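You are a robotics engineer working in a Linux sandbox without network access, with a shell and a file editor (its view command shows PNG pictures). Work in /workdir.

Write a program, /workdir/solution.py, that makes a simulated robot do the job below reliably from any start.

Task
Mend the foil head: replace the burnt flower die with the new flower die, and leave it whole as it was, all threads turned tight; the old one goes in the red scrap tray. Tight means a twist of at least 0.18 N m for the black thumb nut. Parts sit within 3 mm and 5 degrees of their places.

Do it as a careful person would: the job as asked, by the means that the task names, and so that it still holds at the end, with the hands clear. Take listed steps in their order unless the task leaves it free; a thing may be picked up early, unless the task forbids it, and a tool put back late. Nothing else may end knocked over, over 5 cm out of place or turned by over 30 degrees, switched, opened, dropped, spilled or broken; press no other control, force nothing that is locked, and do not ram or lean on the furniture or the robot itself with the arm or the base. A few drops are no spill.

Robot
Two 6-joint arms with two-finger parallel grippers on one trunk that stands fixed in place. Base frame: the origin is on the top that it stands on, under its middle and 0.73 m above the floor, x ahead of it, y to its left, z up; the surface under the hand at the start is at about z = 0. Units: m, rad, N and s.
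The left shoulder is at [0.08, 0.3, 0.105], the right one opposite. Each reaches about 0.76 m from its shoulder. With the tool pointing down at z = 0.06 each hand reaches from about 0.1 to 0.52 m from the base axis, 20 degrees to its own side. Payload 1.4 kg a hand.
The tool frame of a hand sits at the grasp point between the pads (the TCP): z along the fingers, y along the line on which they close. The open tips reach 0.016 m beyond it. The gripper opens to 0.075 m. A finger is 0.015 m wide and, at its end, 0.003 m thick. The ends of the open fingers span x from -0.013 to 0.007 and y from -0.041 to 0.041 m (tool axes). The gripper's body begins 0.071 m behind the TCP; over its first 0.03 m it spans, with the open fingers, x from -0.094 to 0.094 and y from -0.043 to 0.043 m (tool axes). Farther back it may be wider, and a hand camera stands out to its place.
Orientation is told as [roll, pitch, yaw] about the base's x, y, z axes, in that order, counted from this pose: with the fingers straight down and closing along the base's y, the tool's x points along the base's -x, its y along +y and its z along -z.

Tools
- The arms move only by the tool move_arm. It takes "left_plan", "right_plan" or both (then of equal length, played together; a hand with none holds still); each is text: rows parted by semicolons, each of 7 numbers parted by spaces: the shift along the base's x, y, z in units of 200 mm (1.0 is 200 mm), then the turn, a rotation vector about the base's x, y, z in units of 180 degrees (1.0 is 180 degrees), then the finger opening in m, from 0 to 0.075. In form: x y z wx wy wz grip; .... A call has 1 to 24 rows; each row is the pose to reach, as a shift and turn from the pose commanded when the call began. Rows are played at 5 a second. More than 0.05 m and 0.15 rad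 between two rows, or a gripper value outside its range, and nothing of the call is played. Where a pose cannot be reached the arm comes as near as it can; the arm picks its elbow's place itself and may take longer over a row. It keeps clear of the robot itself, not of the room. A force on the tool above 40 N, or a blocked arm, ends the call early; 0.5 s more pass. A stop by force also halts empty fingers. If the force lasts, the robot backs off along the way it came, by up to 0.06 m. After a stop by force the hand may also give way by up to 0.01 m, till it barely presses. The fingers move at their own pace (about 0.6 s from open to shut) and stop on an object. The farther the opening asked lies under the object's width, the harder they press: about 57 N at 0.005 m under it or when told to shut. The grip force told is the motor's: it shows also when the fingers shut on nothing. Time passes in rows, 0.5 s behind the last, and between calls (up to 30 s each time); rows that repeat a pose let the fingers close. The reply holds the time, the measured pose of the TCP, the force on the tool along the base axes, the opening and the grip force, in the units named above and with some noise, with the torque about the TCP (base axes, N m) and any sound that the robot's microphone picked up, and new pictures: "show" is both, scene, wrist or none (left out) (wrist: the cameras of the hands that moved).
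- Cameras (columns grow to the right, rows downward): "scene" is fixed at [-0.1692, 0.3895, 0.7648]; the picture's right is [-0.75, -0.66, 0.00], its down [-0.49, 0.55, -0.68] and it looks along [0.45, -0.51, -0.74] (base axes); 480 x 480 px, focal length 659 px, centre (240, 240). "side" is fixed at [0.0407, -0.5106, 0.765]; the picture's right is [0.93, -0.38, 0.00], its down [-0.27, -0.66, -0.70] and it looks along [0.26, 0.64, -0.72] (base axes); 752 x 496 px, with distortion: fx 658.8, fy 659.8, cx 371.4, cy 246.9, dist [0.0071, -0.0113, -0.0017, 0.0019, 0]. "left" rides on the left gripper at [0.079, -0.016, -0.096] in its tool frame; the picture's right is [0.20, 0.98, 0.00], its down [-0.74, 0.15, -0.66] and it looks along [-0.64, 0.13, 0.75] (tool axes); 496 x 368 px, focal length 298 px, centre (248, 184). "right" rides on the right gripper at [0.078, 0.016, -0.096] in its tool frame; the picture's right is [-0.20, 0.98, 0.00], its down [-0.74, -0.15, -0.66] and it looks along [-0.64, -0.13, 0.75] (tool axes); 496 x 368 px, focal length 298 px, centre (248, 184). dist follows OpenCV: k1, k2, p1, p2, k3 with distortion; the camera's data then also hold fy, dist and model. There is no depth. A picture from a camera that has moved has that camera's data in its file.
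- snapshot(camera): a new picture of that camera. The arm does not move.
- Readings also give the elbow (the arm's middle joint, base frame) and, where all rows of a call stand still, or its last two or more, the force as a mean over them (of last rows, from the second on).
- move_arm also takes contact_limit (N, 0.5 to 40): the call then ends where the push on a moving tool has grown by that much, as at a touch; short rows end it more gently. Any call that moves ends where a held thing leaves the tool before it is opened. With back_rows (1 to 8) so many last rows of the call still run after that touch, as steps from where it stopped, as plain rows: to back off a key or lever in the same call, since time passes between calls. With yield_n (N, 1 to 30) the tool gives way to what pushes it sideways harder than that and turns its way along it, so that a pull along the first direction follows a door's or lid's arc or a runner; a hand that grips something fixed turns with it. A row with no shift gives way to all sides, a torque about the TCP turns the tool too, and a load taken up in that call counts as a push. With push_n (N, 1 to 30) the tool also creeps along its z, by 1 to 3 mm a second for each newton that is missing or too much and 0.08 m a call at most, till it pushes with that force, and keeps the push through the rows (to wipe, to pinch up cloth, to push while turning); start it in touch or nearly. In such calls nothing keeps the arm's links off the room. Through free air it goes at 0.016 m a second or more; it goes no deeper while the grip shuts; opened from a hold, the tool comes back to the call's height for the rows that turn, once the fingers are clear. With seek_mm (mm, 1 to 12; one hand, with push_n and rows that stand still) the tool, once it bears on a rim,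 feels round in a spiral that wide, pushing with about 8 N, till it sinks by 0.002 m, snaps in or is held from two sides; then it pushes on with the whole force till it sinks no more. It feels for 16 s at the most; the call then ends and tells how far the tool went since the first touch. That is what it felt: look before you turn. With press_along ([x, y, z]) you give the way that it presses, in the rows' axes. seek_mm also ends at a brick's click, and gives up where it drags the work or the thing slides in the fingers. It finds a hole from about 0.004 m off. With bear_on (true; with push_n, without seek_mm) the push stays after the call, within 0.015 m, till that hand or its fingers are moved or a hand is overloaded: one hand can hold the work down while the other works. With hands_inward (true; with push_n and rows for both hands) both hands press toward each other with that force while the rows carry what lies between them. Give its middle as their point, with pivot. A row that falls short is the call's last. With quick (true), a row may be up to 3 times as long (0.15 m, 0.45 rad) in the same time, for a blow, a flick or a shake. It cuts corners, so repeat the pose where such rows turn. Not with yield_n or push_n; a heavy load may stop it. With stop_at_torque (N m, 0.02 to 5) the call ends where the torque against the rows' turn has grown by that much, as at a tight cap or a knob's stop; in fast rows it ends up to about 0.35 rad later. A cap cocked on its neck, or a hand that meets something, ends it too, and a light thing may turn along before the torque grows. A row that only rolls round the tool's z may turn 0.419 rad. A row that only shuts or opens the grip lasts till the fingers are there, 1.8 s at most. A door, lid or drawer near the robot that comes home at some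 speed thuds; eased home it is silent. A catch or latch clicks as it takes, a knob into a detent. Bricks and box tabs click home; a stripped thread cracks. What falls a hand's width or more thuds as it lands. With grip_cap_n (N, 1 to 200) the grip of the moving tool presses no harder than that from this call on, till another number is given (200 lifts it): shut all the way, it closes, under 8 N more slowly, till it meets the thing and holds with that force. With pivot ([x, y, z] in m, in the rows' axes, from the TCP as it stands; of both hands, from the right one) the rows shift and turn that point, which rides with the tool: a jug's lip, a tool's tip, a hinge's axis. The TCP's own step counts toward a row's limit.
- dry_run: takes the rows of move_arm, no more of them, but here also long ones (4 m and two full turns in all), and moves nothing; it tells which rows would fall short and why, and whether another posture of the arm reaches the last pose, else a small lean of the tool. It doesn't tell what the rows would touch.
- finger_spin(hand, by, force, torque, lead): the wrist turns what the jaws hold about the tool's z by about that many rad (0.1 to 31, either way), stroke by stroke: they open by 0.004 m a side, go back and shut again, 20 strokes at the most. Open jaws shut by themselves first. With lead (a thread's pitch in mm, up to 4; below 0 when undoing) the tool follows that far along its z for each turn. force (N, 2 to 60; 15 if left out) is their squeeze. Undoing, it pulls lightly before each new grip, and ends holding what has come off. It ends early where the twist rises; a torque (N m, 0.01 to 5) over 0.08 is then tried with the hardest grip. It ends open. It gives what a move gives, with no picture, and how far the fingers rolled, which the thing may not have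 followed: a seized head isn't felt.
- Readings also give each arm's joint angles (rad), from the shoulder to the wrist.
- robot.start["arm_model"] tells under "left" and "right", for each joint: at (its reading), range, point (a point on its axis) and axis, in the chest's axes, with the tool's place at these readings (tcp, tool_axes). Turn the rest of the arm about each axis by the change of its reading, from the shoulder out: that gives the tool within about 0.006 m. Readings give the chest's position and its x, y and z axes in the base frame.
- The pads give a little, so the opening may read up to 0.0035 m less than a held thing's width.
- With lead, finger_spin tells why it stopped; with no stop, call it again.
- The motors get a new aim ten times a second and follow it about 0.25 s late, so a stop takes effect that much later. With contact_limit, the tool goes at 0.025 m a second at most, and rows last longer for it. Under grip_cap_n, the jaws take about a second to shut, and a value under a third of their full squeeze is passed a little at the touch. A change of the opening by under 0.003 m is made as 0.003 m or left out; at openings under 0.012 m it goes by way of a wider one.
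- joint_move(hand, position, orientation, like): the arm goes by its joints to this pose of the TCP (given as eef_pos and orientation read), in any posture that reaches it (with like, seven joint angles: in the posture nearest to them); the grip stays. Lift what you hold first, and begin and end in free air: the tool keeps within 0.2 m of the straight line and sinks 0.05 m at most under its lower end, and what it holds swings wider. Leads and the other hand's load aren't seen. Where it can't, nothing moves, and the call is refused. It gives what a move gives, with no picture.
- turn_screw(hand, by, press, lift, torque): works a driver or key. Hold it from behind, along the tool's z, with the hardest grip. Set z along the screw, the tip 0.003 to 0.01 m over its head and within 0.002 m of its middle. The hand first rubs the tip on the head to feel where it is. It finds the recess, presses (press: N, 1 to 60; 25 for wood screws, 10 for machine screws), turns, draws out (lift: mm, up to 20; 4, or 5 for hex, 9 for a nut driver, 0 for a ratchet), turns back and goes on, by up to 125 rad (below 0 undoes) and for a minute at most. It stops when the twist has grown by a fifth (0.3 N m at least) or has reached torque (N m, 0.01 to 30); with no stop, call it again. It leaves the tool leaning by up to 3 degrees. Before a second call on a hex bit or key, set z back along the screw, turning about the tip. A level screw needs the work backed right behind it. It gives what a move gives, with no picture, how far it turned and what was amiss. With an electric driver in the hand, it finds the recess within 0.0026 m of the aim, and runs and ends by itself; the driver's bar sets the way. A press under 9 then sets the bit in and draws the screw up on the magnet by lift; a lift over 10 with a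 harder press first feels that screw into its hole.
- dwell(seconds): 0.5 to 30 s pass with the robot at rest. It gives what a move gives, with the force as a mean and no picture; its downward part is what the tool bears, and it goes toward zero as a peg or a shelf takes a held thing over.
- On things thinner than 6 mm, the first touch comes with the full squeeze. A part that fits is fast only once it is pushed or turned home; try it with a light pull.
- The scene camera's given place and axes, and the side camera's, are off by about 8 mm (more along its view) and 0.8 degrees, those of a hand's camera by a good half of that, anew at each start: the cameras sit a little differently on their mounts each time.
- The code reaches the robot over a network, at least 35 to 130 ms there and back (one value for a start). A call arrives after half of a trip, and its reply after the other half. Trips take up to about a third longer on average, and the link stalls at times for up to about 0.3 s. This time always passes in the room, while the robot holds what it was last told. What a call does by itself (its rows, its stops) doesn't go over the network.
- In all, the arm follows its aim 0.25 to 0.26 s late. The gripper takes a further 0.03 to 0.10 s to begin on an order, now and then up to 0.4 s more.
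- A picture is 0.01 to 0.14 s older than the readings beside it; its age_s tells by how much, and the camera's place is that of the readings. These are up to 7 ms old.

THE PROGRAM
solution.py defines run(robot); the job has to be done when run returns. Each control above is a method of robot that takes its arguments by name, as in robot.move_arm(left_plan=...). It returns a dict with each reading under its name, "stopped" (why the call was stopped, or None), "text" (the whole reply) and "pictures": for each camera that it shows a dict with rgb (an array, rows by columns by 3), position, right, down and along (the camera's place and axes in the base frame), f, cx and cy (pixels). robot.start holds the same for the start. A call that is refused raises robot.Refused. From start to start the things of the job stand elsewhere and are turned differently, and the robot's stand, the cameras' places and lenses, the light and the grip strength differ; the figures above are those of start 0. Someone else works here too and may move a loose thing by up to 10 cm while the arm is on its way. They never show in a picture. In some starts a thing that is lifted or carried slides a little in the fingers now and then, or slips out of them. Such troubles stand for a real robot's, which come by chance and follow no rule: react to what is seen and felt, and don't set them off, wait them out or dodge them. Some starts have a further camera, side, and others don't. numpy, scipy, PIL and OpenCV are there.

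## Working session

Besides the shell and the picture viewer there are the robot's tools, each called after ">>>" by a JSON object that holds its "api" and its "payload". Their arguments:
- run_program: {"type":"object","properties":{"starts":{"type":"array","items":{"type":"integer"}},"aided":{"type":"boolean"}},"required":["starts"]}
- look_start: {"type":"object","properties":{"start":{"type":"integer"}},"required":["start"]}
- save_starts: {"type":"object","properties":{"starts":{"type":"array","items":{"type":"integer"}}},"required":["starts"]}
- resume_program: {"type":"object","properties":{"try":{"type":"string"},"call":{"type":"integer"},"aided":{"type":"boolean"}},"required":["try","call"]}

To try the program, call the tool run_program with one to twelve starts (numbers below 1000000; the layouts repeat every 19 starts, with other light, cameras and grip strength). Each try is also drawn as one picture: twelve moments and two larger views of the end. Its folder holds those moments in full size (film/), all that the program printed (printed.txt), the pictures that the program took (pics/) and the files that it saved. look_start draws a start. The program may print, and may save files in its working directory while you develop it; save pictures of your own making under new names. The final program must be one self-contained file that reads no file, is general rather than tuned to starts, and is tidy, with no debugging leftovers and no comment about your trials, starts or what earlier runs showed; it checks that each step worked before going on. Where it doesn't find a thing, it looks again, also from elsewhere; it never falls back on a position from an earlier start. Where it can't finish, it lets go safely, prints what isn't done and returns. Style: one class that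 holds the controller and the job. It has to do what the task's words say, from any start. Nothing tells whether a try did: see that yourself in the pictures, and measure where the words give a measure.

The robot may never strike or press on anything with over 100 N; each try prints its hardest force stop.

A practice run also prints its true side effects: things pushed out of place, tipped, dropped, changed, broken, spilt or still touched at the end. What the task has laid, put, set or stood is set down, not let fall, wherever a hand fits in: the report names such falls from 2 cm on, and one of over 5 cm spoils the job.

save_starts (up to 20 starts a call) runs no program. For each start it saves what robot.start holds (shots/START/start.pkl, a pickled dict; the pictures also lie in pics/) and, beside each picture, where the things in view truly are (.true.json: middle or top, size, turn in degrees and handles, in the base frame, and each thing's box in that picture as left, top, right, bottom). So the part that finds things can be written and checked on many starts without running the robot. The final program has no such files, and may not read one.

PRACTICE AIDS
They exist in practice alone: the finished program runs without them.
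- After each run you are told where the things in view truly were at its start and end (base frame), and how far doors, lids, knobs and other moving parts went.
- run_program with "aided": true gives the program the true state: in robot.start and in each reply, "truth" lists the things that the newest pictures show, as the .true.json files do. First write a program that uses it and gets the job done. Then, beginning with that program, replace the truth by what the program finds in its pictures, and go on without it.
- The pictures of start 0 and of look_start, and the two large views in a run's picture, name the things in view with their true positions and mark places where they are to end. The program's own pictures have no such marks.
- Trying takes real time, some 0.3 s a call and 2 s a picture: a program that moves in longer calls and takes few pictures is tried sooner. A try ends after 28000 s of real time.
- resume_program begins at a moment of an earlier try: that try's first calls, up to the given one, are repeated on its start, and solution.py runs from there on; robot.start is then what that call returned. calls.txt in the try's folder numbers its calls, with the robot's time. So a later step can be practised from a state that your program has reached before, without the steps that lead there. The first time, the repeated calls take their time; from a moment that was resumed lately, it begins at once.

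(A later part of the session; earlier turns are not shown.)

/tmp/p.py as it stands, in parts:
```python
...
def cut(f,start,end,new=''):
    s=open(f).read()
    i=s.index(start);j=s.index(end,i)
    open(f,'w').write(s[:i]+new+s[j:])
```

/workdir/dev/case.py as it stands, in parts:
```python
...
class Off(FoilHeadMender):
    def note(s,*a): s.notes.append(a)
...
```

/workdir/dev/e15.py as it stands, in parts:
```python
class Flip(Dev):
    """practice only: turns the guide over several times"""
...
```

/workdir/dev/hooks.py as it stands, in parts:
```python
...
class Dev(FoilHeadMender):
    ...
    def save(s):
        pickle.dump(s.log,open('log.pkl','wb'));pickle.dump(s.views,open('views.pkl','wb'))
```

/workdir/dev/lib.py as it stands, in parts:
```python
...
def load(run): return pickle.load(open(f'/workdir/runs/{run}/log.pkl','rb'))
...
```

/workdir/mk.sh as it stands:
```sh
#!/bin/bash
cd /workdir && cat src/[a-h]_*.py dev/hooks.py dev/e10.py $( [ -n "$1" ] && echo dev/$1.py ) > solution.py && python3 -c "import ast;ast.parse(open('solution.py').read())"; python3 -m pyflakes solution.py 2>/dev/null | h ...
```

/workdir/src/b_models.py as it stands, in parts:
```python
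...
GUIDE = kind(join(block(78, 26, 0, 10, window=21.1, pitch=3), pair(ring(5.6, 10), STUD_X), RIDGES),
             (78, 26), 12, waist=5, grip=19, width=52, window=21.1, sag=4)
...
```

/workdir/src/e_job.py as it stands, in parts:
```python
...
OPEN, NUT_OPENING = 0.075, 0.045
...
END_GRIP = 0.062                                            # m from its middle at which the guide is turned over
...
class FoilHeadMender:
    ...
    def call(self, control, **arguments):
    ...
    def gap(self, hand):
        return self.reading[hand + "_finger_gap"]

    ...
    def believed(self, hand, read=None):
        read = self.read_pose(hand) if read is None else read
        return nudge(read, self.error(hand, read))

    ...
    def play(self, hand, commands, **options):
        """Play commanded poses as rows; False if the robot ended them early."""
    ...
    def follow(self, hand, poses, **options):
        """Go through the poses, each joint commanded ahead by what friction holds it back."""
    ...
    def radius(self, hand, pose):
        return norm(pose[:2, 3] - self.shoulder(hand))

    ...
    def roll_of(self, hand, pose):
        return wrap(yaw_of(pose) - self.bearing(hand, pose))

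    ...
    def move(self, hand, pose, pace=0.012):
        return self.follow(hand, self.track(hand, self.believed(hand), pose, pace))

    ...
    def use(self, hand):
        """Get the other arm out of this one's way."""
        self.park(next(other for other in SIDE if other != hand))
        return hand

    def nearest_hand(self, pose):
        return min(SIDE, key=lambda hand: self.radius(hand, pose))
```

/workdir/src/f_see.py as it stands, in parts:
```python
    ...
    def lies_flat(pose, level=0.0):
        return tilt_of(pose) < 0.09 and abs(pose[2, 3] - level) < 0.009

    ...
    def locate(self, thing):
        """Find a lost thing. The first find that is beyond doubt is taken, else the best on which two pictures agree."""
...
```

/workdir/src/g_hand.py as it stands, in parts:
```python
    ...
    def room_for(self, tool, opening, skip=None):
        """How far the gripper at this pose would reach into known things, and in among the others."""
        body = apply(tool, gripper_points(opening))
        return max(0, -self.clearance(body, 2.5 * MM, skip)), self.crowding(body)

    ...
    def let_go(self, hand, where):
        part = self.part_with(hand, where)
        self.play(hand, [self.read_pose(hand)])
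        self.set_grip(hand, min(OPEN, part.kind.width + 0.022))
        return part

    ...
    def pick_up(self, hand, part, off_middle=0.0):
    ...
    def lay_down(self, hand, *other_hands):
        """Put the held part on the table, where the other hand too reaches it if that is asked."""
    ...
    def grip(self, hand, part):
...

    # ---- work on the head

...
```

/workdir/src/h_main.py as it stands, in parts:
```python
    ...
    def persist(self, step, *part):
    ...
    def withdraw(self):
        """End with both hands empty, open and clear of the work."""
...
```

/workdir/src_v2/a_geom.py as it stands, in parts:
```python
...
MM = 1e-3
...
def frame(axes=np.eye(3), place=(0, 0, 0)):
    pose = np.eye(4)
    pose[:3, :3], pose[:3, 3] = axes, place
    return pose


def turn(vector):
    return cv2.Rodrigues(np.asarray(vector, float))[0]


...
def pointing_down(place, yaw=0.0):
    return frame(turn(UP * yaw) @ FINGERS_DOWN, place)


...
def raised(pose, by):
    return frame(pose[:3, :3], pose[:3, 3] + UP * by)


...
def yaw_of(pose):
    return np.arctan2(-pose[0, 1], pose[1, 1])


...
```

```bash
cd /workdir && sed -n 262,278p src/e_job.py; sed -n 1,62p src/f_see.py; cat dev/e15.py dev/e14.py dev/e10.py dev/hooks.py
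```

```text
    @staticmethod
    def rest_pose(hand, yaw=0.0):
        return pointing_down((0.25, SIDE[hand] * 0.33, LOOK_HEIGHT), yaw)

    def park(self, hand):
        if norm(offset(self.believed(hand), self.rest_pose(hand)) * (1, 1, 1, 0.1, 0.1, 0.1)) > 0.03:
            self.travel(hand, self.rest_pose(hand))

    def use(self, hand):
        """Get the other arm out of this one's way."""
        self.park(next(other for other in SIDE if other != hand))
        return hand

    def nearest_hand(self, pose):
        return min(SIDE, key=lambda hand: self.radius(hand, pose))

    # ---- seeing

    def calibrate_camera(self, hand):
        """Find where the hand's camera truly sits from how it sees the fingers."""
        arm = self.arms[hand]
        for yaw in (0, -0.8, 0.8):
            self.move(hand, self.rest_pose(hand, yaw), 0.025)
            picture = self.call("snapshot", camera=hand)["pictures"][hand]
            arm.nominal = inv(self.read_pose(hand)) @ camera_pose(picture)
            model = fingers(self.gap(hand), arm.nominal[:3, 3])
            guesses = scatter(np.eye(4), spread(5, 5, 0, 0), 80)
            found = search(make_view(picture, arm.nominal), model, guesses, 30, spread(5, 5, 0.3, 0.3))
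            arm.mount = inv(found.pose) @ arm.nominal
            self.note("mount", hand, found.match, offset(arm.mount, arm.nominal)[:3] / MM)
            if found.match > 0.75:
                return
        raise RuntimeError(f"the {hand} camera does not show its fingers")

    def look(self, camera):
        picture = self.call("snapshot", camera=camera)["pictures"][camera]
        view = make_view(picture, camera_pose(picture))
        if camera in SIDE:
            arm = self.arms[camera]
            view.hand, view.read = camera, view.pose @ inv(arm.nominal)
            self.place_view(view)
            view.held = [(arm.held.kind.model, view.tool @ arm.hold)] if arm.held else []
            for hull in gripper_hulls(self.gap(camera)):
                cover(view, apply(view.tool, hull))
        return view

    def place_view(self, view):
        view.tool = self.believed(view.hand, view.read)
        view.pose = view.tool @ self.arms[view.hand].mount

    def sweep(self):
        """Pictures of the whole work place, first from the fixed cameras and then from both hands."""
        for hand in SIDE:
            self.park(hand)
        yield from map(self.look, self.fixed_cameras)
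        for hand, side in SIDE.items():
            for y, yaw in ((0.33, 1.4), (0.33, 0), (0.33, -1.4), (0.13, -1.55), (0.13, -0.3)):
                self.travel(self.use(hand), pointing_down((0.25, side * y, LOOK_HEIGHT), side * yaw))
                yield self.look(hand)

    def views_round(self, pose):
        """Pictures of a place from the nearest hand, turned to several sides."""
        hand = self.use(self.nearest_hand(pose))
        self.set_grip(hand, OPEN)
        for roll in (0, 1.2, -1.2) if self.radius(hand, pose) > 0.19 else (0.9, 1.7, -1.4):
            yaw = self.bearing(hand, pose) + roll
            way = pose[:2, 3] - 0.03 * np.array([np.cos(yaw), np.sin(yaw)]) - self.shoulder(hand)
            way[0] = max(way[0], 0.3 * abs(way[1]))
            for radius in np.linspace(np.clip(norm(way), 0.2, 0.36), 0.2, 6):
                tool = pointing_down((*(self.shoulder(hand) + way * radius / norm(way)), 0.12), yaw)
                if not self.crowding(apply(tool, gripper_points(OPEN))):
                    break
            self.travel(hand, tool)
            yield self.look(hand)

    def model_of(self, thing, without=None):
        if thing is not self.head:
            return thing.kind.model
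class Flip(Dev):
    """practice only: turns the guide over several times"""
    def tell(s,part):
        for c in s.fixed_cameras: s.call('snapshot',camera=c)
        super().tell(part)
    def mend(s):
        s.persist(s.get_ready)
        for p in (*s.nuts,s.guide): s.persist(s.lay_aside,p)
        g=s.guide
        for k in range(3):
            g.flipped=True;h=s.nearest_hand(g.pose)
            if not s.suits_turning(h,g.pose,.02): s.lay_down(s.grip(h,g));h=s.nearest_hand(g.pose)
            s.note('STEP turn',g.pose[:3,3]*1e3,np.degrees(yaw_of(g.pose)))
            s.turn_over(s.use(h),g);s.res.append(bool(g.flipped))
def run(robot):
    d=Flip(robot);d.res=[]
    try: d.mend()
    except Exception: d.note(traceback.format_exc());print(traceback.format_exc()[-200:])
    finally: print(d.res);d.save()
class Loop(Dev):
    """practice only: drops one kind of part again and again, to exercise the recovery"""
    def truth_now(s,part):
        for c in s.fixed_cameras: s.call('snapshot',camera=c)
        name={'new die':'new flower','burnt die':'burnt'}.get(part.name,part.name)
        for n,k,o in s.log[:-4:-1]:
            l=[t for t in o.get('truth') or [] if name in t['name'] and 'centre' in t]
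            if part.kind is NUT: l=[t for t in l if norm(np.array(t['centre'])-(s.seat_of(s.nuts[1])[:3,3]+UP*.011))>.012]
            if l: return l[0]
    def grasp_for(s,hand,part):
        g=super().grasp_for(hand,part)
        if tilt_of(part.pose)>.15: s.note('  grasp_for',hand,'part tilt',np.degrees(tilt_of(part.pose)),'lean',180-np.degrees(tilt_of(g)),'left',180-np.degrees(tilt_of(inv(g)@part.pose)),'roll',s.roll_of(hand,g),'r',s.radius(hand,g))
        return g
    def drop(s,part):
        hand=s.grip(s.nearest_hand(part.pose),part);arm=s.arms[hand];rng=s.rng
        seat=s.seat_of(part)
        while True:
            p=seat[:2,3]+rng.normal(size=2)*SPREAD
            goal=flat((*p,0),yaw_of(seat)+rng.normal()*.3)
            if .18<s.radius(hand,goal)<.42 and s.leeway[cell_of(goal[:3,3])]>.05 and p[0]<seat[0,3]+.02: break
        over=s.ground(apply(goal,part.kind.hull),.015).max()
        z=max(s.entry_of(part)+.012 if rng.random()<.7 else 0,over+.015)
        s.travel(hand,s.tool_for(hand,at_height(goal,z)))
        s.note('DROP',part.name,s.held_pose(hand)[:3,3]*1e3)
        arm.grip=min(.075,part.kind.width+.012);step=np.r_[rng.normal(size=2)*.008,0,0,0,0]
        s.play(hand,[nudge(arm.command,step),nudge(arm.command,2*step)]);arm.grip=0.0
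        try: s.play(hand,[arm.command]*2)
        except RuntimeError: pass
        if arm.held: s.part_with(hand,'lost')
    def mend(s):
        s.rng=np.random.default_rng(int(abs(s.robot.start['left_eef_pos'][0])*1e6)+SEED)
        s.persist(s.get_ready)
        part=dict(nut=s.nuts[0],die=s.new_die,old=s.old_die,frame=s.frame,guide=s.guide)[WHICH]
        for p in dict(nut=[s.nuts[0]],die=[],guide=[*s.nuts,s.guide],frame=[*s.nuts,s.guide,s.frame],old=[*s.nuts,s.guide,s.frame,s.old_die])[WHICH]: s.persist(s.lay_aside,p)
        s.res=[]
        for k in range(COUNT):
            try: s.drop(part);s.recover()
            except RuntimeError as e: s.note('TROUBLE in drop',e);s.res.append('x');s.recover();s.persist(s.lay_aside,part);continue
            t=s.truth_now(part);s.note('LANDED',t and (t['centre'],t['tilt']));n=len(s.log)
            try: s.persist(s.lay_aside,part);ok=True
            except RuntimeError as e: ok=False
            if ok: s.park(s.nearest_hand(part.pose))
            u=s.truth_now(part);ok=ok and (u is None or u['tilt']<5 and u['centre'][2]<part.kind.height/2+.002)
            s.note('RESULT',ok,len(s.log)-n,u and (u['centre'],u['tilt']))
            s.res.append('%s:%s%d'%(t and int(t['tilt']),'' if ok else 'FAIL',len(s.log)-n))
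            if u is None and t is None or u and (u['centre'][2]<-.1 or not ok and s.res[-2:][0].count('FAIL') and len(s.res)>1): break
            if not ok: s.recover();s.locate(part)
def run(robot):
    d=Loop(robot);d.res=[]
    import io,contextlib
    try:
        with contextlib.redirect_stdout(io.StringIO()): d.mend()
    except Exception: d.note(traceback.format_exc());print(traceback.format_exc()[-200:])
    finally: print(*d.res);d.save()
SEED=0;WHICH='guide';COUNT=8;SPREAD=(.035,.045)
    def find_things(s):
        super().find_things()
        np.save('leeway.npy',s.leeway)
        for t,n in ((s.head,'guide'),(s.tray,'tray'),(s.new_die,'new flower')):
            tr=s.true(n)
            if tr: s.note('init',t.name,(t.pose[:2,3]-tr[0]['centre'][:2])*1e3,np.degrees(wrap(yaw_of(t.pose)-np.radians(tr[0]['yaw']),2*np.pi/t.kind.turns)))
    def get_ready(s):
        super().get_ready()
        s.note('spots',[(p.name,(p.spot[:2,3]*1e3).round().tolist(),round(np.degrees(yaw_of(p.spot)))) for p in s.parts if p.spot is not None])
def run(robot):
    d=Dev(robot)
    try: d.mend()
    except Exception: d.note(traceback.format_exc());print(traceback.format_exc()[-200:])
    finally: d.save()


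# ======== development hooks
import pickle, traceback, time as _time
MD=np.array([1e3,1e3,1e3,57.3,57.3,57.3])
def draw(view,items,sc=2,gamma=.7):
    im=cv2.resize((255*(view.rgb/255.)**gamma).astype(np.uint8),None,fx=sc,fy=sc,interpolation=cv2.INTER_CUBIC)
    for j,(m,T) in enumerate(items):
        _,uv,_=visible_edges(view,m,T,[it for i,it in enumerate(items) if i!=j])
        for u,v in (uv+.5)*sc-.5: cv2.circle(im,(int(round(u*4)),int(round(v*4))),3,[(0,255,0),(255,0,255),(0,255,255)][j%3],-1,cv2.LINE_AA,2)
    return im
class Dev(FoilHeadMender):
    def __init__(s,robot):
        s.log=[('start',{},robot.start)];s.out=open('notes.txt','w');s.views={};s.last={};s.nshow=0;super().__init__(robot)
    def call(s,control,**k):
        o=super().call(control,**k);s.log.append((control,k,o))
        if control not in('snapshot','dry_run'):
            h=k.get('hand') or ('left' if 'left_plan' in k else 'right')
            extra=[l for l in o['text'].split('\n') if not l.startswith(('left_','right_','chest','t:','stops so far','stopped')) and 'joints allow' not in l]
            if extra or o['stopped']: s.note('  !',control,h,o['stopped'],extra)
        return o
    def look(s,*a,**k):
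        v=super().look(*a,**k);s.views[len(s.log)-1]=(v.pose,getattr(v,'tool',None),np.packbits(v.open));return v
    def note(s,*a):
        def f(x):
            if isinstance(x,np.ndarray): return '['+' '.join('%.1f'%v for v in x.ravel())+']'
            return '%.3g'%x if isinstance(x,(float,np.floating)) else str(x)
        print(len(s.log)-1,*map(f,a),file=s.out,flush=True)
    def state(s,h,tag=''):
        r=s.reading;T=s.believed(h)
        s.note(tag,h,'t',int(r['t']),T[:3,3]*1e3,'yaw',np.degrees(yaw_of(T)),'tilt',np.degrees(T[:2,2]),'F',np.array(r[h+'_wrist_force']),'gap',r[h+'_finger_gap']*1e3,r[h+'_finger_force'])
    def show(s,view,items):
        n=len(s.log)-1;s.nshow=s.nshow+1 if s.last.get('show')==n else 0;s.last['show']=n
        cv2.imwrite('v%03d%s.jpg'%(n,'abcdefghijklmnopqrstuvwxyz'[s.nshow%26] if s.nshow else ''),draw(view,items)[...,::-1])
    def true(s,name):
        for n,k,o in s.log[::-1]:
            l=[t for t in o.get('truth') or [] if name in t['name'] and 'centre' in t]
            if l: return l
        return []
    def tell(s,part):
        name={'new die':'new flower','burnt die':'burnt'}.get(part.name,part.name)
        s.note('   truth',[(t['centre'],t['yaw'],t['tilt']) for t in s.true(name)])
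    def examine(s,thing,near,views):
        T=[s.head,s.tray,*s.parts];n=len(s.log)-1
        name={'new die':'new flower','burnt die':'burnt'}.get(thing.name,thing.name)
        tr=[t for c,k,o in s.log[-8:] for t in o.get('truth') or [] if name in t['name'] and 'centre' in t]
        pickle.dump(dict(things=[(t.pose,t.where) for t in T],which=[t is thing for t in T].index(True),near=near,leeway=s.leeway,truth=tr,
            views=[(v.rgb,v.pose,v.focal,v.centre,v.open,v.hand,v.tool,v.read) for v in views]),open('case%03d.pkl'%n,'wb'))
        return super().examine(thing,near,views)
    def save(s):
        pickle.dump(s.log,open('log.pkl','wb'));pickle.dump(s.views,open('views.pkl','wb'))
```

```bash
cd /workdir && ls runs | tail -12; cut -c1-200 runs/027_start72/notes.txt | tail -90
```

```text
024_start63
024_start65
025_start67
025_start68
025_start69
025_start70
026_start71
026_start72
026_start73
026_start74
027_start71
027_start72
230 head left 0.656 631 [0.4 0.9 -1.1 0.0 -0.0 -0.1]
230 grasp [0.7 1.0 -1.0 0.1 0.1 0.1]
231 closed foil guide 51.6
233 hold foil guide 0.744 234 [-0.9 -0.2 0.2 0.1 0.2 0.3] [-2.0 -0.2 18.2]
234 travel left [300.1 242.0 31.2] top 93.3 miss [1.8 -1.6 -2.3 -0.4 -0.7 0.1]
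235 hold foil guide 0.755 235 [0.0 0.1 0.0 0.4 -0.3 0.1] [-1.9 -0.1 18.2]
236 travel left [299.9 241.9 31.2] top 33.5 miss [3.2 -0.3 -2.2 -0.0 -0.7 -0.4]
237 down [-1.2 -0.9 2.1 -0.5 0.1 0.2]
241 part foil guide 0.734 0.734 273 [-2.1 1.4 1.4 -0.3 1.1 0.0]
241 STEP turn [296.7 240.3 0.0] 90.3
243 travel left [296.7 240.3 74.0] top 74 miss [-1.1 0.9 -0.8 0.3 0.2 -0.0]
244 part foil guide 0.752 0.752 273 [-0.2 -0.7 0.9 -0.2 0.4 -0.1]
245 travel left [296.5 239.6 44.0] top 74.5 miss [3.4 -0.6 -0.7 -0.2 -0.7 0.1]
246 part foil guide 0.721 0.721 283 [1.0 -0.1 0.6 -0.1 0.6 0.0]
247 travel left [297.3 301.5 41.0] top 85 miss [3.2 -0.3 -0.3 -0.2 -0.6 0.3]
249 settle left [-0.0 -0.6 2.0 -0.3 -0.2 0.0]
250 part foil guide 0.817 0.817 304 [0.3 1.2 0.1 0.1 1.1 0.3]
251 grasp [-0.2 -0.4 1.5 -0.2 -0.0 -0.0]
252 closed foil guide 51.6
253 squeeze 7.5 51.9
256    truth [([0.304, 0.202, 0.07], -86.0, 56)]
257 squeeze 47.8 51.6
260    truth [([0.296, 0.139, 0.122], -90.0, 21)]
261 squeeze 6.8 51.9
264    truth [([0.296, 0.118, 0.047], -90.0, 32)]
270 travel left [268.7 247.9 120.0] top 120 miss [-1.4 0.9 -0.2 -0.2 0.3 0.3]
272 travel left [280.5 216.2 120.0] top 120 miss [-2.1 1.6 -0.6 -0.0 0.2 0.4]
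274 travel left [294.0 270.4 120.0] top 121 miss [0.2 -0.5 -1.1 -0.0 0.3 -0.6]
275 head left 0.353 326 [4.6 0.9 -10.6 -2.6 -0.0 -1.0]
275 head left 0 0 [0.0 0.0 0.0 0.0 0.0 0.0]
275 head left 0.323 439 [23.8 -6.5 3.7 1.9 2.8 -4.0]
275 examined foil guide 359 4 0.343 3 [299.1 139.8 11.9] 17.3
276 travel left [274.1 156.5 120.0] top 121 miss [-0.9 1.6 -1.5 0.3 0.3 0.4]
278 travel left [274.5 122.7 120.0] top 122 miss [0.3 1.0 0.9 -0.6 -0.4 0.5]
280 travel left [305.6 169.1 120.0] top 120 miss [-1.2 0.6 -1.3 0.1 0.1 -0.3]
281 head left 0.541 629 [0.1 2.1 0.6 -0.6 0.1 -0.3]
281 head left 0.435 426 [-0.4 1.5 -4.3 -2.0 -0.6 -0.2]
281 head left 0.369 766 [-2.1 1.8 -0.8 -0.9 -1.1 0.0]
281 examined foil guide 2468 13 0.925 3 [290.1 142.0 36.4] 26.6
281 ridges [np.float64(0.88), np.float64(0.75), np.float64(0.97)]
283    truth [([0.294, 0.137, 0.041], -84.0, 27)]
284 travel left [290.4 144.2 109.9] top 121 miss [0.5 -1.6 -1.9 -0.2 0.1 0.3]
285 head left 0.308 720 [11.9 1.8 -3.2 -1.4 2.1 -3.1]
285 part foil guide 0.812 0.812 254 [0.4 0.0 -0.2 -0.5 -3.1 1.1]
286 travel left [289.8 144.2 79.7] top 112 miss [1.6 -0.3 0.2 -0.1 -0.7 -0.4]
287 head left 0.265 822 [5.4 1.9 -10.3 -4.2 0.9 -1.9]
287 part foil guide 0.776 0.776 276 [0.9 -1.0 -0.1 0.7 1.2 -0.7]
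288 travel left [291.1 143.3 76.6] top 79.5 miss [1.9 -1.0 -0.5 -0.3 -0.2 0.2]
290 settle left [-0.3 0.6 0.8 -0.1 -0.0 -0.0]
291 head left 0.224 586 [6.8 4.8 2.0 -1.6 3.2 -1.3]
291 part foil guide 0.782 0.782 265 [-0.0 -0.4 -0.6 1.8 1.2 -0.1]
292 grasp [-0.7 1.0 1.3 -0.1 -0.0 0.2]
293 closed foil guide 51.6
295 hold foil guide 0.793 220 [-0.6 0.1 0.7 1.0 -0.0 0.2] [-3.9 0.1 21.1]
296 travel left [300.0 240.0 34.3] top 78.1 miss [1.3 3.2 -1.2 1.2 -0.6 -0.0]
297 hold foil guide 0.765 232 [0.2 -0.3 -0.7 0.6 -1.3 0.6] [-3.7 -0.2 20.4]
299 travel left [300.0 240.0 33.7] top 66.9 miss [2.6 -2.0 -0.5 -1.7 -0.5 0.1]
300 down [-0.8 1.3 1.0 1.0 0.3 -0.4]
305 travel left [267.0 244.7 120.0] top 120 miss [-3.1 2.3 -0.6 0.1 0.8 -0.3]
307 travel left [278.3 212.8 120.0] top 121 miss [-0.5 0.9 -1.7 -0.3 -0.2 0.5]
309 travel left [292.7 266.8 120.0] top 122 miss [-0.7 0.5 -1.2 -0.1 0.3 -0.5]
310 head left 0.704 340 [-3.2 -2.4 4.3 0.9 -1.1 0.3]
310 head left 0 0 [0.0 0.0 0.0 0.0 0.0 0.0]
310 head left 0.656 634 [-1.0 1.6 1.7 -0.3 -0.3 -0.1]
310 examined foil guide 938 17 0.817 3 [295.1 239.1 3.5] 1.2
310 ridges [np.float64(0.78), np.float64(0.83), np.float64(0.86)]
312    truth [([0.301, 0.229, 0.006], 54.0, 0)]
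312 STEP turn [295.1 239.1 0.0] -125
313 travel left [295.1 239.1 74.0] top 122 miss [-0.6 0.8 0.6 -0.4 -0.5 0.5]
314 part foil guide 0.669 0.669 272 [1.9 -1.2 1.7 0.9 1.2 -0.1]
315 travel left [297.0 237.8 44.0] top 72.7 miss [2.8 -0.3 0.4 -0.4 -0.9 -0.2]
316 part foil guide 0.726 0.726 276 [0.8 -0.9 0.9 -0.5 -0.3 -0.1]
317 travel left [261.8 186.4 41.0] top 85 miss [6.3 -1.3 -6.1 -0.8 -2.0 -0.6]
319 Traceback (most recent call last):
  File "solution.py", line 1828, in run
    try: d.mend()
         ~~~~~~^^
  File "solution.py", line 1825, in mend
    s.turn_over(s.use(h),g);s.res.append(bool(g.flipped))
    ~~~~~~~~~~~^^^^^^^^^^^^
  File "solution.py", line 1447, in turn_over
    self.pick_up(hand, part, END_GRIP)
    ~~~~~~~~~~~~^^^^^^^^^^^^^^^^^^^^^^
  File "solution.py", line 1303, in pick_up
    self.settle(hand, raised(grasp, 3.5 * MM), 2 * MM)
    ~~~~~~~~~~~^^^^^^^^^^^^^^^^^^^^^^^^^^^^^^^^^^^^^^^
  File "solution.py", line 788, in settle
    raise RuntimeError(f"something is in the way of the {hand} hand")
RuntimeError: something is in the way of the left hand
```

```bash
cd /workdir && cat src/a_geom.py src/b_models.py
```

```text
"""Mend the foil head: swap the burnt flower die for the new one and build the head up again."""
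import itertools
import re
from types import SimpleNamespace as Record

import cv2
import numpy as np
from numpy.linalg import inv, norm
from scipy.linalg import block_diag
from scipy.ndimage import distance_transform_edt
from scipy.spatial.transform import Rotation

MM = 1e-3
UP = np.array([0.0, 0.0, 1.0])
FINGERS_DOWN = np.diag([-1.0, 1.0, -1.0])
SIDE = {"left": 1, "right": -1}


# ---------------------------------------------------------------- poses (4 x 4 matrices)

def frame(axes=np.eye(3), place=(0, 0, 0)):
    pose = np.eye(4)
    pose[:3, :3], pose[:3, 3] = axes, place
    return pose


def turn(vector):
    return cv2.Rodrigues(np.asarray(vector, float))[0]


def flat(place, yaw=0.0):
    return frame(turn(UP * yaw), place)


def pointing_down(place, yaw=0.0):
    return frame(turn(UP * yaw) @ FINGERS_DOWN, place)


def apply(pose, points):
    return np.asarray(points) @ pose[:3, :3].T + pose[:3, 3]


def nudge(pose, step):
    """Shift a pose and turn it about its own origin, both along the base axes."""
    return frame(turn(step[3:]) @ pose[:3, :3], pose[:3, 3] + step[:3])


def raised(pose, by):
    return frame(pose[:3, :3], pose[:3, 3] + UP * by)


def at_height(pose, z):
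    return raised(pose, z - pose[2, 3])


def offset(to, start):
    """The step with which nudge takes start to to."""
    return np.concatenate([to[:3, 3] - start[:3, 3], cv2.Rodrigues(to[:3, :3] @ start[:3, :3].T)[0].ravel()])


def spun(pose, angle):
    """The pose turned about the vertical through its origin."""
    return nudge(pose, np.array([0, 0, 0, 0, 0, angle]))


def yaw_of(pose):
    return np.arctan2(-pose[0, 1], pose[1, 1])


def tilt_of(pose):
    return np.arccos(np.clip(pose[2, 2], -1, 1))


def wrap(angle, period=2 * np.pi):
    return (angle + period / 2) % period - period / 2


def apart(a, b):
    """The level distance between two poses."""
    return norm(a[:2, 3] - b[:2, 3])


def spread(across, height, tilt, yaw):
    """Standard deviations of a pose, given in mm and degrees."""
    return np.r_[np.array([across, across, height]) * MM, np.radians([tilt, tilt, yaw])]


# ---------------------------------------------------------------- edge models (sizes in mm)

def shape(points=(), tangents=(), boxes=(), drums=()):
    """Points on a thing's edges with their directions, and the boxes and upright drums that hide them."""
    return Record(points=np.reshape(points, (-1, 3)), tangents=np.reshape(tangents, (-1, 3)),
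                  boxes=np.reshape(boxes, (-1, 2, 3)), drums=np.reshape(drums, (-1, 5)))


def join(*shapes):
    return shape(*(np.concatenate(field) for field in zip(*(vars(s).values() for s in shapes))))


def moved(model, x, y, z):
    by = np.array([x, y, z]) * MM
    return shape(model.points + by, model.tangents, model.boxes + by, model.drums + (by[0], by[1], 0, by[2], by[2]))


def line(a, b, pitch=2.0):
    a, b = np.array(a, float), np.array(b, float)
    count = max(1, int(norm(b - a) / pitch))
    return shape((a + np.outer((np.arange(count) + 0.5) / count, b - a)) * MM, [(b - a) / norm(b - a)] * count)


def rectangle(x, y, z, pitch=2.0):
    corners = [(x, y, z), (-x, y, z), (-x, -y, z), (x, -y, z)]
    return join(*(line(corners[i - 1], corners[i], pitch) for i in range(4)))


def ring(radius, z, pitch=2.0):
    angle = np.linspace(0, 2 * np.pi, max(12, int(2 * np.pi * radius / pitch)), endpoint=False)
    cos, sin = np.cos(angle), np.sin(angle)
    return shape(np.c_[radius * cos, radius * sin, z + 0 * cos] * MM, np.c_[-sin, cos, 0 * cos])


def block(x, y, foot, top, window=0, pitch=2.0):
    edges = [rectangle(x, y, foot, pitch), rectangle(x, y, top, pitch)]
    if top - foot > 7:
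        edges += [line((a, b, foot + 1), (a, b, top - 1), pitch) for a in (x, -x) for b in (y, -y)]
    pieces = [(-x, -y, x, y)]
    if window:
        edges += [rectangle(window, window, top, pitch), rectangle(window, window, foot, pitch)]
        pieces = [(-x, -y, -window, y), (window, -y, x, y), (-x, -y, x, -window), (-x, window, x, y)]
    boxes = [[(a + 0.15, b + 0.15, foot + 0.05), (c - 0.15, d - 0.15, top - 0.15)] for a, b, c, d in pieces]
    return join(shape(boxes=np.array(boxes) * MM), *edges)


def drum(radius, foot, top):
    return join(shape(drums=np.array([0, 0, radius, foot, top]) * MM), ring(radius, foot))


def hidden(model, eye, points):
    """Which points the model's body hides from the eye (all in the model's frame)."""
    sight = eye - points
    sight = np.where(abs(sight) < 1e-9, 1e-9, sight)
    out = np.zeros(len(points), bool)
    for low, high in model.boxes:
        a, b = (low - points) / sight, (high - points) / sight
        out |= np.maximum(np.minimum(a, b).max(1), 0) < np.minimum(np.maximum(a, b).min(1), 1)
    for x, y, radius, foot, top in model.drums:
        a, b = (foot + 0.05 * MM - points[:, 2]) / sight[:, 2], (top - 0.2 * MM - points[:, 2]) / sight[:, 2]
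        enter, leave = np.maximum(np.minimum(a, b), 0), np.minimum(np.maximum(a, b), 1)
        start, way = points[:, :2] - (x, y), sight[:, :2]
        nearest = np.clip(-(start * way).sum(1) / (way ** 2).sum(1), enter, leave)
        out |= (enter < leave) & (norm(start + nearest[:, None] * way, axis=1) < radius - 0.2 * MM)
    return out


def outline(model, eye):
    """The edge points and drum contours that the eye can see."""
    points, tangents = [model.points], [model.tangents]
    for x, y, radius, foot, top in model.drums:
        way = eye[:2] - (x, y)
        if norm(way) > 2 * radius:
            z = np.arange(foot + MM, top, 1.5 * MM)
            for angle in np.arctan2(way[1], way[0]) + np.array([1, -1]) * np.arccos(radius / norm(way)):
                points.append(np.c_[0 * z + x + radius * np.cos(angle), 0 * z + y + radius * np.sin(angle), z])
                tangents.append(np.tile(UP, (len(z), 1)))
    points, tangents = np.vstack(points), np.vstack(tangents)
    seen = ~hidden(model, eye, points)
    return points[seen], tangents[seen]




def pair(model, x):
    return join(moved(model, x, 0, 0), moved(model, -x, 0, 0))


def flower(z):
    """The die's relief: eight petals round a dot."""
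    angle = np.linspace(0, 2 * np.pi, 12, endpoint=False)
    points = np.c_[8.7 + 4.9 * np.cos(angle), 2.4 * np.sin(angle), z + 0 * angle]
    tangents = np.c_[-4.9 * np.sin(angle), 2.4 * np.cos(angle), 0 * angle]
    turns = [turn(UP * i * np.pi / 4).T for i in range(8)]
    return join(*(shape(points @ axes * MM, tangents / norm(tangents, axis=1, keepdims=True) @ axes) for axes in turns))


def basin(x, y, top):
    """A tray with thin walls; its round corners are left out."""
    edges = [line(a, b, 3) for inset, z in ((0, 0), (0, top), (3.3, 4)) for side in (1, -1)
             for a, b in (((9 - x, side * (y - inset), z), (x - 9, side * (y - inset), z)),
                          ((side * (x - inset), 9 - y, z), (side * (x - inset), y - 9, z)))]
    x, y, top = x - 0.2, y - 0.2, top - 0.2
    walls = [[(-x, -y, 0.1), (x, y, 3.8)], [(-x, -y, 1), (x, 3 - y, top)], [(-x, y - 3, 1), (x, y, top)],
             [(-x, -y, 1), (3 - x, y, top)], [(x - 3, -y, 1), (x, y, top)]]
    return join(shape(boxes=np.array(walls) * MM), *edges)


def kind(model, half, height, turns=2, falls=(), tipping=1.0, **sizes):
    """A thing's model, size, turns of symmetry, the tilts at which it can lie, and points over its foot and top.

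    A part is held by its width at its waist, with the TCP at the height grip, and its weight makes the arm sag."""
    x, y, z = np.meshgrid(*(np.linspace(-size, size, int(size / 9) + 2) for size in half), (0, height))
    return Record(model=model, half=np.array(half) * MM, height=height * MM, turns=turns, falls=falls, tipping=tipping,
                  hull=np.c_[x.ravel(), y.ravel(), z.ravel()] * MM, **{name: size * MM for name, size in sizes.items()})


STUD_X, STUD_TOP, THREAD_START, PITCH, POCKET_TOP = 64, 60.5 * MM, 52 * MM, 1.25 * MM, 24 * MM
BASE = kind(join(block(105, 36, -0.4, 4.2, pitch=3), block(84, 28, 5, 24, window=22.6, pitch=3),
                 shape(boxes=np.array([(-23, -23, 4), (23, 23, 15.8)]) * MM),
                 pair(join(drum(4, 24, 60), ring(4, 60)), STUD_X),
                 pair(moved(ring(4, 5), 0, 26.5, 0), 96), pair(moved(ring(4, 5), 0, -26.5, 0), 96)), (84, 30), 55)
FRAME = kind(join(block(82, 29, 0, 10, window=17.6, pitch=3), pair(ring(5.6, 10), STUD_X)),
             (82, 29), 10, waist=5, grip=18, width=58, window=17.6, sag=4)
RIDGES = pair(pair(line((0, -22, 11), (0, 22, 11), 3), 2), 29)
GUIDE = kind(join(block(78, 26, 0, 10, window=21.1, pitch=3), pair(ring(5.6, 10), STUD_X), RIDGES),
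             (78, 26), 12, waist=5, grip=19, width=52, window=21.1, sag=4)
NUT = kind(join(drum(12.85, 10, 21), drum(7.5, 0, 6.2), ring(7.5, 6.2), ring(4.3, 0), ring(12.85, 21, 3), ring(12, 22, 1.5),
                ring(4.6, 22)),
           (12, 12), 22, turns=12, falls=(1.57, 3.14), tipping=0.42, waist=16, grip=24.5, width=25, sag=0.5)
DIE = kind(join(block(21, 21, 0, 8), block(16, 16, 8, 31.3), flower(31.8)),
           (21, 21), 32, turns=4, falls=(1.78, 3.14), tipping=0.8, waist=20, grip=30, width=32, sag=5.5)
TRAY = kind(basin(60, 50, 30), (60, 50), 30)


def fingers(gap, eye):
    """The contour of the two fingers in the tool frame, as the hand's camera sees it."""
    edges = []
    for side in (1, -1):
        tip, far_tip, back, bend, knee, far_root = np.array(
            [(5.7, -0.19, 16.06), (-6.53, -0.26, 15), (6.27, 2.61, 16.93), (6.4, 7.57, -10.94),
             (6.38, 24.62, -51.89), (-63.03, 2.87, -48.52)]) * (1, side, 1) + (0, side * gap / MM / 2, 0)
        pieces = [(back, bend, 0.02, 0.88, 2), (bend, knee, 0.1, 0.87, 2), (tip, back, 0.15, 0.85, 0.6)]
        if eye[1] * side < gap / 2 - 0.004:
            pieces += [(far_tip, far_root, 0.02, 0.76, 3), (tip, far_tip, 0.1, 0.9, 1.8)]
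        edges += [line(a + (b - a) * start, a + (b - a) * end, pitch) for a, b, start, end, pitch in pieces]
    return join(*edges)


def gripper_hulls(gap):
    """Convex pieces, in the tool frame, that cover the gripper in its own camera's picture."""
    end = [(7.5, -1, 17.5), (-8, -1, 16.5), (7.5, 3.8, 18), (-8, 3.8, 16.5)]
    bend = [(7.5, -1, -10), (-32, -1, -10), (7.5, 8.5, -10), (-32, 8.5, -10)]
    root = [(9, 0, -70), (-82, 0, -68), (8, 26, -50), (-50, 26, -50), (8, 26, -70)]
    body = [(x, y, z) for x, z in ((9, -57), (20, -72), (-70, -62)) for y in (90, -90)]
    return [(np.array(piece) * MM + (0, gap / 2, 0)) * (1, side, 1)
            for piece in (end + bend, bend + root) for side in (1, -1)] + [np.array(body) * MM]


def gripper_points(gap):
    """Points all over the gripper, in the tool frame."""
    boxes = [((94, -94), (43, -43), (-71,)), ((60, 110), (40, -40), (-85, -130)), ((40, -40), (40, -40), (-230,))]
    hulls = gripper_hulls(gap) + [np.array(list(itertools.product(*box))) * MM for box in boxes]
    return np.vstack([(hull[:, None] + hull)[np.triu_indices(len(hull))] / 2 for hull in hulls])


def tipped(sort, pose, ground):
    """How a part comes to rest when it is let down from a level pose: it tips till its middle can sink no lower."""
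    x, y = np.meshgrid(*(np.linspace(0.5 * MM - size, size - 0.5 * MM, int(size / 0.0025) + 2) for size in sort.half))
    sole = np.c_[x.ravel(), y.ravel(), np.full(x.size, MM)]
    sole = sole[(heights(sort, np.eye(4), sole, 0) > 0) & (norm(abs(sole[:, :2]) - (STUD_X * MM, 0), axis=1) > 5.6 * MM)]
    slopes = np.reshape(np.mgrid[-9:10, -9:10].T, (-1, 2)) / 9
    slopes = slopes * (0.3 + abs(slopes)) * (min(0.7, 0.032 / sort.half[0]), 0.7)
    needed = (ground(apply(pose, sole)) - slopes @ sole[:, :2].T).max(1)
    along, across = np.arctan(slopes[needed.argmin()])
    return at_height(pose @ frame(turn((across, -along, 0))), needed.min())


def heights(sort, pose, points, margin):
    """The height of a thing under these points, grown sideways by margin."""
    if tilt_of(pose) > 0.15:
        hull = apply(pose, sort.hull)
        near = norm(points[..., None, :2] - hull[:, :2], axis=-1) < margin + 0.012
        return (near * hull[:, 2]).max(-1)
    local = apply(inv(flat(pose[:3, 3], yaw_of(pose))), points)[..., :2]
    height = np.zeros(points.shape[:-1])
    for low, high in sort.model.boxes:
        inside = ((local > low[:2] - margin) & (local < high[:2] + margin)).all(-1)
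        height = np.maximum(height, (pose[2, 3] + high[2]) * inside)
    for x, y, radius, _, top in sort.model.drums:
        height = np.maximum(height, (pose[2, 3] + top) * (norm(local - (x, y), axis=-1) < radius + margin))
    return height
```

```bash
cd /workdir && cut -c1-200 runs/027_start71/notes.txt | tail -36; ls runs/027_start71 | tail -30; cat dev/ov.py dev/mm.py dev/p.py
```

```text
196 travel right [264.7 -129.0 90.0] top 105 miss [0.9 0.3 -0.8 0.1 -0.8 0.1]
197 head right 0.689 659 [-0.3 0.2 -0.5 0.1 0.2 0.1]
199 settle right [-0.6 -0.7 -0.6 -0.3 0.7 0.2]
200 settle right [-0.3 -0.5 -0.6 -0.3 0.4 -0.1]
201 head right 0.686 631 [0.4 -0.2 -0.6 -0.1 -0.0 -0.0]
201 grasp [-0.0 -0.7 -0.3 -0.3 0.4 -0.1]
202 closed foil guide 51.5
204 hold foil guide 0.738 238 [-1.2 0.1 -0.7 -0.7 0.1 -0.2] [-2.0 0.1 18.0]
205 dry right 3 every row is in reach
207 travel right [150.0 58.1 31.0] top 93.7 miss [0.4 -1.5 -2.7 -0.5 -0.3 0.1]
208 hold foil guide 0.756 238 [-0.1 0.1 -0.2 -0.6 0.2 0.0] [-2.1 0.2 17.8]
209 dry right 2 every row is in reach
210 travel right [149.9 57.9 30.8] top 33.7 miss [-0.6 -0.3 -2.1 -0.0 -0.4 0.1]
212 down [0.9 1.8 3.4 0.9 0.0 -0.3]
216 part foil guide 0.762 0.762 272 [0.8 -2.1 3.6 0.4 -0.1 -0.3]
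218 travel right [250.0 -330.0 150.0] top 150 miss [-0.3 -1.1 -0.4 0.2 0.4 -0.3]
219 dry left 4 every row is in reach
221 travel left [151.4 60.1 74.0] top 151 miss [0.8 -2.3 0.3 -0.3 -0.7 0.2]
222 part foil guide 0.217 0 332 [18.3 -11.6 0.5 -0.7 -1.2 0.7]
222 Traceback (most recent call last):
  File "solution.py", line 1828, in run
    try: d.mend()
         ~~~~~~^^
  File "solution.py", line 1823, in mend
    if not s.suits_turning(h,g.pose,.02): s.lay_down(s.grip(h,g));h=s.nearest_hand(g.pose)
                                                     ~~~~~~^^^^^
  File "solution.py", line 1409, in grip
    self.pick_up(self.use(hand), part)
    ~~~~~~~~~~~~^^^^^^^^^^^^^^^^^^^^^^
  File "solution.py", line 1297, in pick_up
    self.sight_thing(hand, part)
    ~~~~~~~~~~~~~~~~^^^^^^^^^^^^
  File "solution.py", line 1045, in sight_thing
    raise RuntimeError(f"the {thing.name} is not where it was")
RuntimeError: the foil guide is not where it was

film
film.png
leeway.npy
log.pkl
notes.txt
pics
printed.txt
solution.py
v032.jpg
v034.jpg
v036.jpg
v038.jpg
v101.jpg
v104.jpg
v110.jpg
v113.jpg
v115.jpg
v117.jpg
v119.jpg
v183.jpg
v186.jpg
v192.jpg
v195.jpg
v197.jpg
v201.jpg
v204.jpg
v208.jpg
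v216.jpg
v222.jpg
views.pkl
import sys
from PIL import Image
from mont import montage
run=sys.argv[1]
it=[(i,Image.open(f'/workdir/runs/{run}/v{i.zfill(3) if i.isdigit() else i[:-1].zfill(3)+i[-1]}.jpg')) for i in sys.argv[2].split(',')]
montage(it,'/tmp/m.png',int(sys.argv[3]) if len(sys.argv)>3 else 3,float(sys.argv[4]) if len(sys.argv)>4 else .5)
import sys,glob
sys.path.insert(0,'/workdir/dev')
from mont import montage
from PIL import Image
run=sys.argv[1]
it=[(i,Image.open(glob.glob(f'/workdir/runs/{run}/pics/{int(i):03d}_*.png')[0]).convert('RGB').point(lambda v:255*(v/255)**.65)) for i in sys.argv[2].split(',')]
montage(it,'/tmp/m.png',int(sys.argv[3]),float(sys.argv[4]),eval(sys.argv[5]) if len(sys.argv)>5 else None)
import re
def sub(f,a,b,n=1):
    s=open(f).read()
    assert a in s,(f,a)
    open(f,'w').write(s.replace(a,b,n))
def cut(f,start,end,new=''):
    s=open(f).read()
    i=s.index(start);j=s.index(end,i)
    open(f,'w').write(s[:i]+new+s[j:])
```

```bash
cd /workdir/dev && python3 ov.py 027_start71 216,222 2 0.7; cat ../runs/027_start71/printed.txt | tail -5; python3 - <<'E'
import pickle
L=pickle.load(open('/workdir/runs/027_start71/log.pkl','rb'))
for i in (216,222):
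    print(i,[(t['name'],t.get('centre'),t.get('yaw')) for t in L[i][2].get('truth') or [] if 'guide' in t['name']])
E
```

```text
  File "solution.py", line 1045, in sight_thing
    raise RuntimeError(f"the {thing.name} is not where it was")
RuntimeError: the foil guide is not where it was

[]
216 [('silver foil guide', [0.158, 0.063, 0.006], -90.0)]
222 [('silver foil guide', [0.127, -0.027, 0.006], -90.0)]
```

View /tmp/m.png

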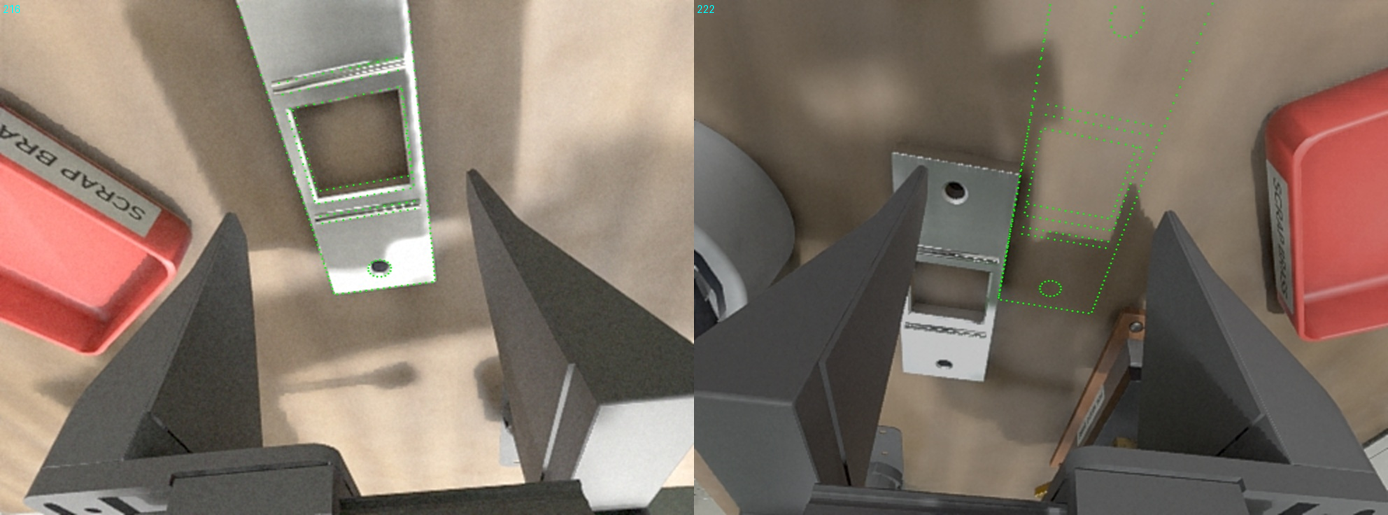

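```bash
cd /workdir && python3 - <<'E'
exec(open('/workdir/dev/p.py').read())
f='src/g_hand.py'
cut(f,'    @staticmethod\n    def page_arc','    # ---- work on the head','''    @staticmethod
    def page_turn(middle):
        """From the grasp at the guide's middle: tool poses that raise one end, swing the other through, and lower it."""
        lever, angles = GUIDE.half[0] + END_GRIP, np.linspace(0, 1, 17)
        up, down = ([middle @ frame(turn((0, -side * 0.57 * angle, 0)),
                                    (side * (lever * np.cos(angle) - GUIDE.half[0]), 0, -lever * np.sin(angle)))
                     for angle in angles] for side in (1, -1))
        swing = [middle @ frame(turn((0, lean, 0)), (0, 0, -lever * np.cos(lean) - 5 * MM)) for lean in 1.14 * angles - 0.57]
        return up, swing, down[::-1]

    def suits_turning(self, hand, pose, slack=0.0):
        middles = [pointing_down((*pose[:2, 3], GUIDE.grip), yaw_of(pose) + yaw) for yaw in (0, np.pi)]
        middle = min(middles, key=lambda tool: abs(self.roll_of(hand, tool)))
        return (0.2 - slack < self.radius(hand, pose) < 0.3 + slack and abs(self.roll_of(hand, middle)) > 0.8 - 10 * slack
                and all(sum(self.room_for(raised(tool, 3 * MM), OPEN + 0.02 - slack, self.guide)) <= slack / 4
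                        for poses in self.page_turn(middle) for tool in poses[::4]))

    def turn_over(self, hand, part):
        """Turn the guide like a page: it swings in a light grip, and a lean in a firm one takes it past upright."""
        self.pick_up(hand, part, END_GRIP)
        pose = part.pose
        try:
            for poses, squeeze in zip(self.page_turn(self.believed(hand) @ frame(place=(-END_GRIP, 0, 0))), (4, 200, 4)):
                self.play(hand, [self.arms[hand].command] * 4, grip_cap_n=squeeze)
                self.note("squeeze", self.reading[hand + "_finger_force"], self.gap(hand) / MM)
                self.follow(hand, poses)
                self.tell(part)
        finally:
            if self.arms[hand].held:
                self.let_go(hand, "lost")
            part.pose = pose
            self.play(hand, [self.arms[hand].command], grip_cap_n=200)
        self.move(hand, raised(self.believed(hand), 0.05))
        self.locate(part)

''')
open('dev/e15.py','w').write('''class Flip(Dev):
    """practice only: turns the guide over several times"""
    def tell(s,part):
        for c in s.fixed_cameras: s.call('snapshot',camera=c)
        super().tell(part)
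    def once(s,g):
        h=s.nearest_hand(g.pose)
        if not s.suits_turning(h,g.pose,.02) or not s.lies_flat(g.pose):
            g.flipped=True;s.lay_down(s.grip(h,g));h=s.nearest_hand(g.pose)
        s.note('STEP turn',g.pose[:3,3]*1e3,np.degrees(yaw_of(g.pose)),s.suits_turning(h,g.pose,.02))
        s.turn_over(s.use(h),g);s.res.append(bool(g.flipped))
    def mend(s):
        s.persist(s.get_ready)
        for p in (*s.nuts,s.guide): s.persist(s.lay_aside,p)
        for k in range(3): s.persist(s.once,s.guide)
        s.persist(s.build_in,s.guide);s.res.append(bool(s.guide.flipped));s.withdraw()
def run(robot):
    d=Flip(robot);d.res=[]
    try: d.mend()
    except Exception: d.note(traceback.format_exc());print(traceback.format_exc()[-200:])
    finally: print(d.res);d.save()
''')
E
./mk.sh e15
```

```text
(no output)
```

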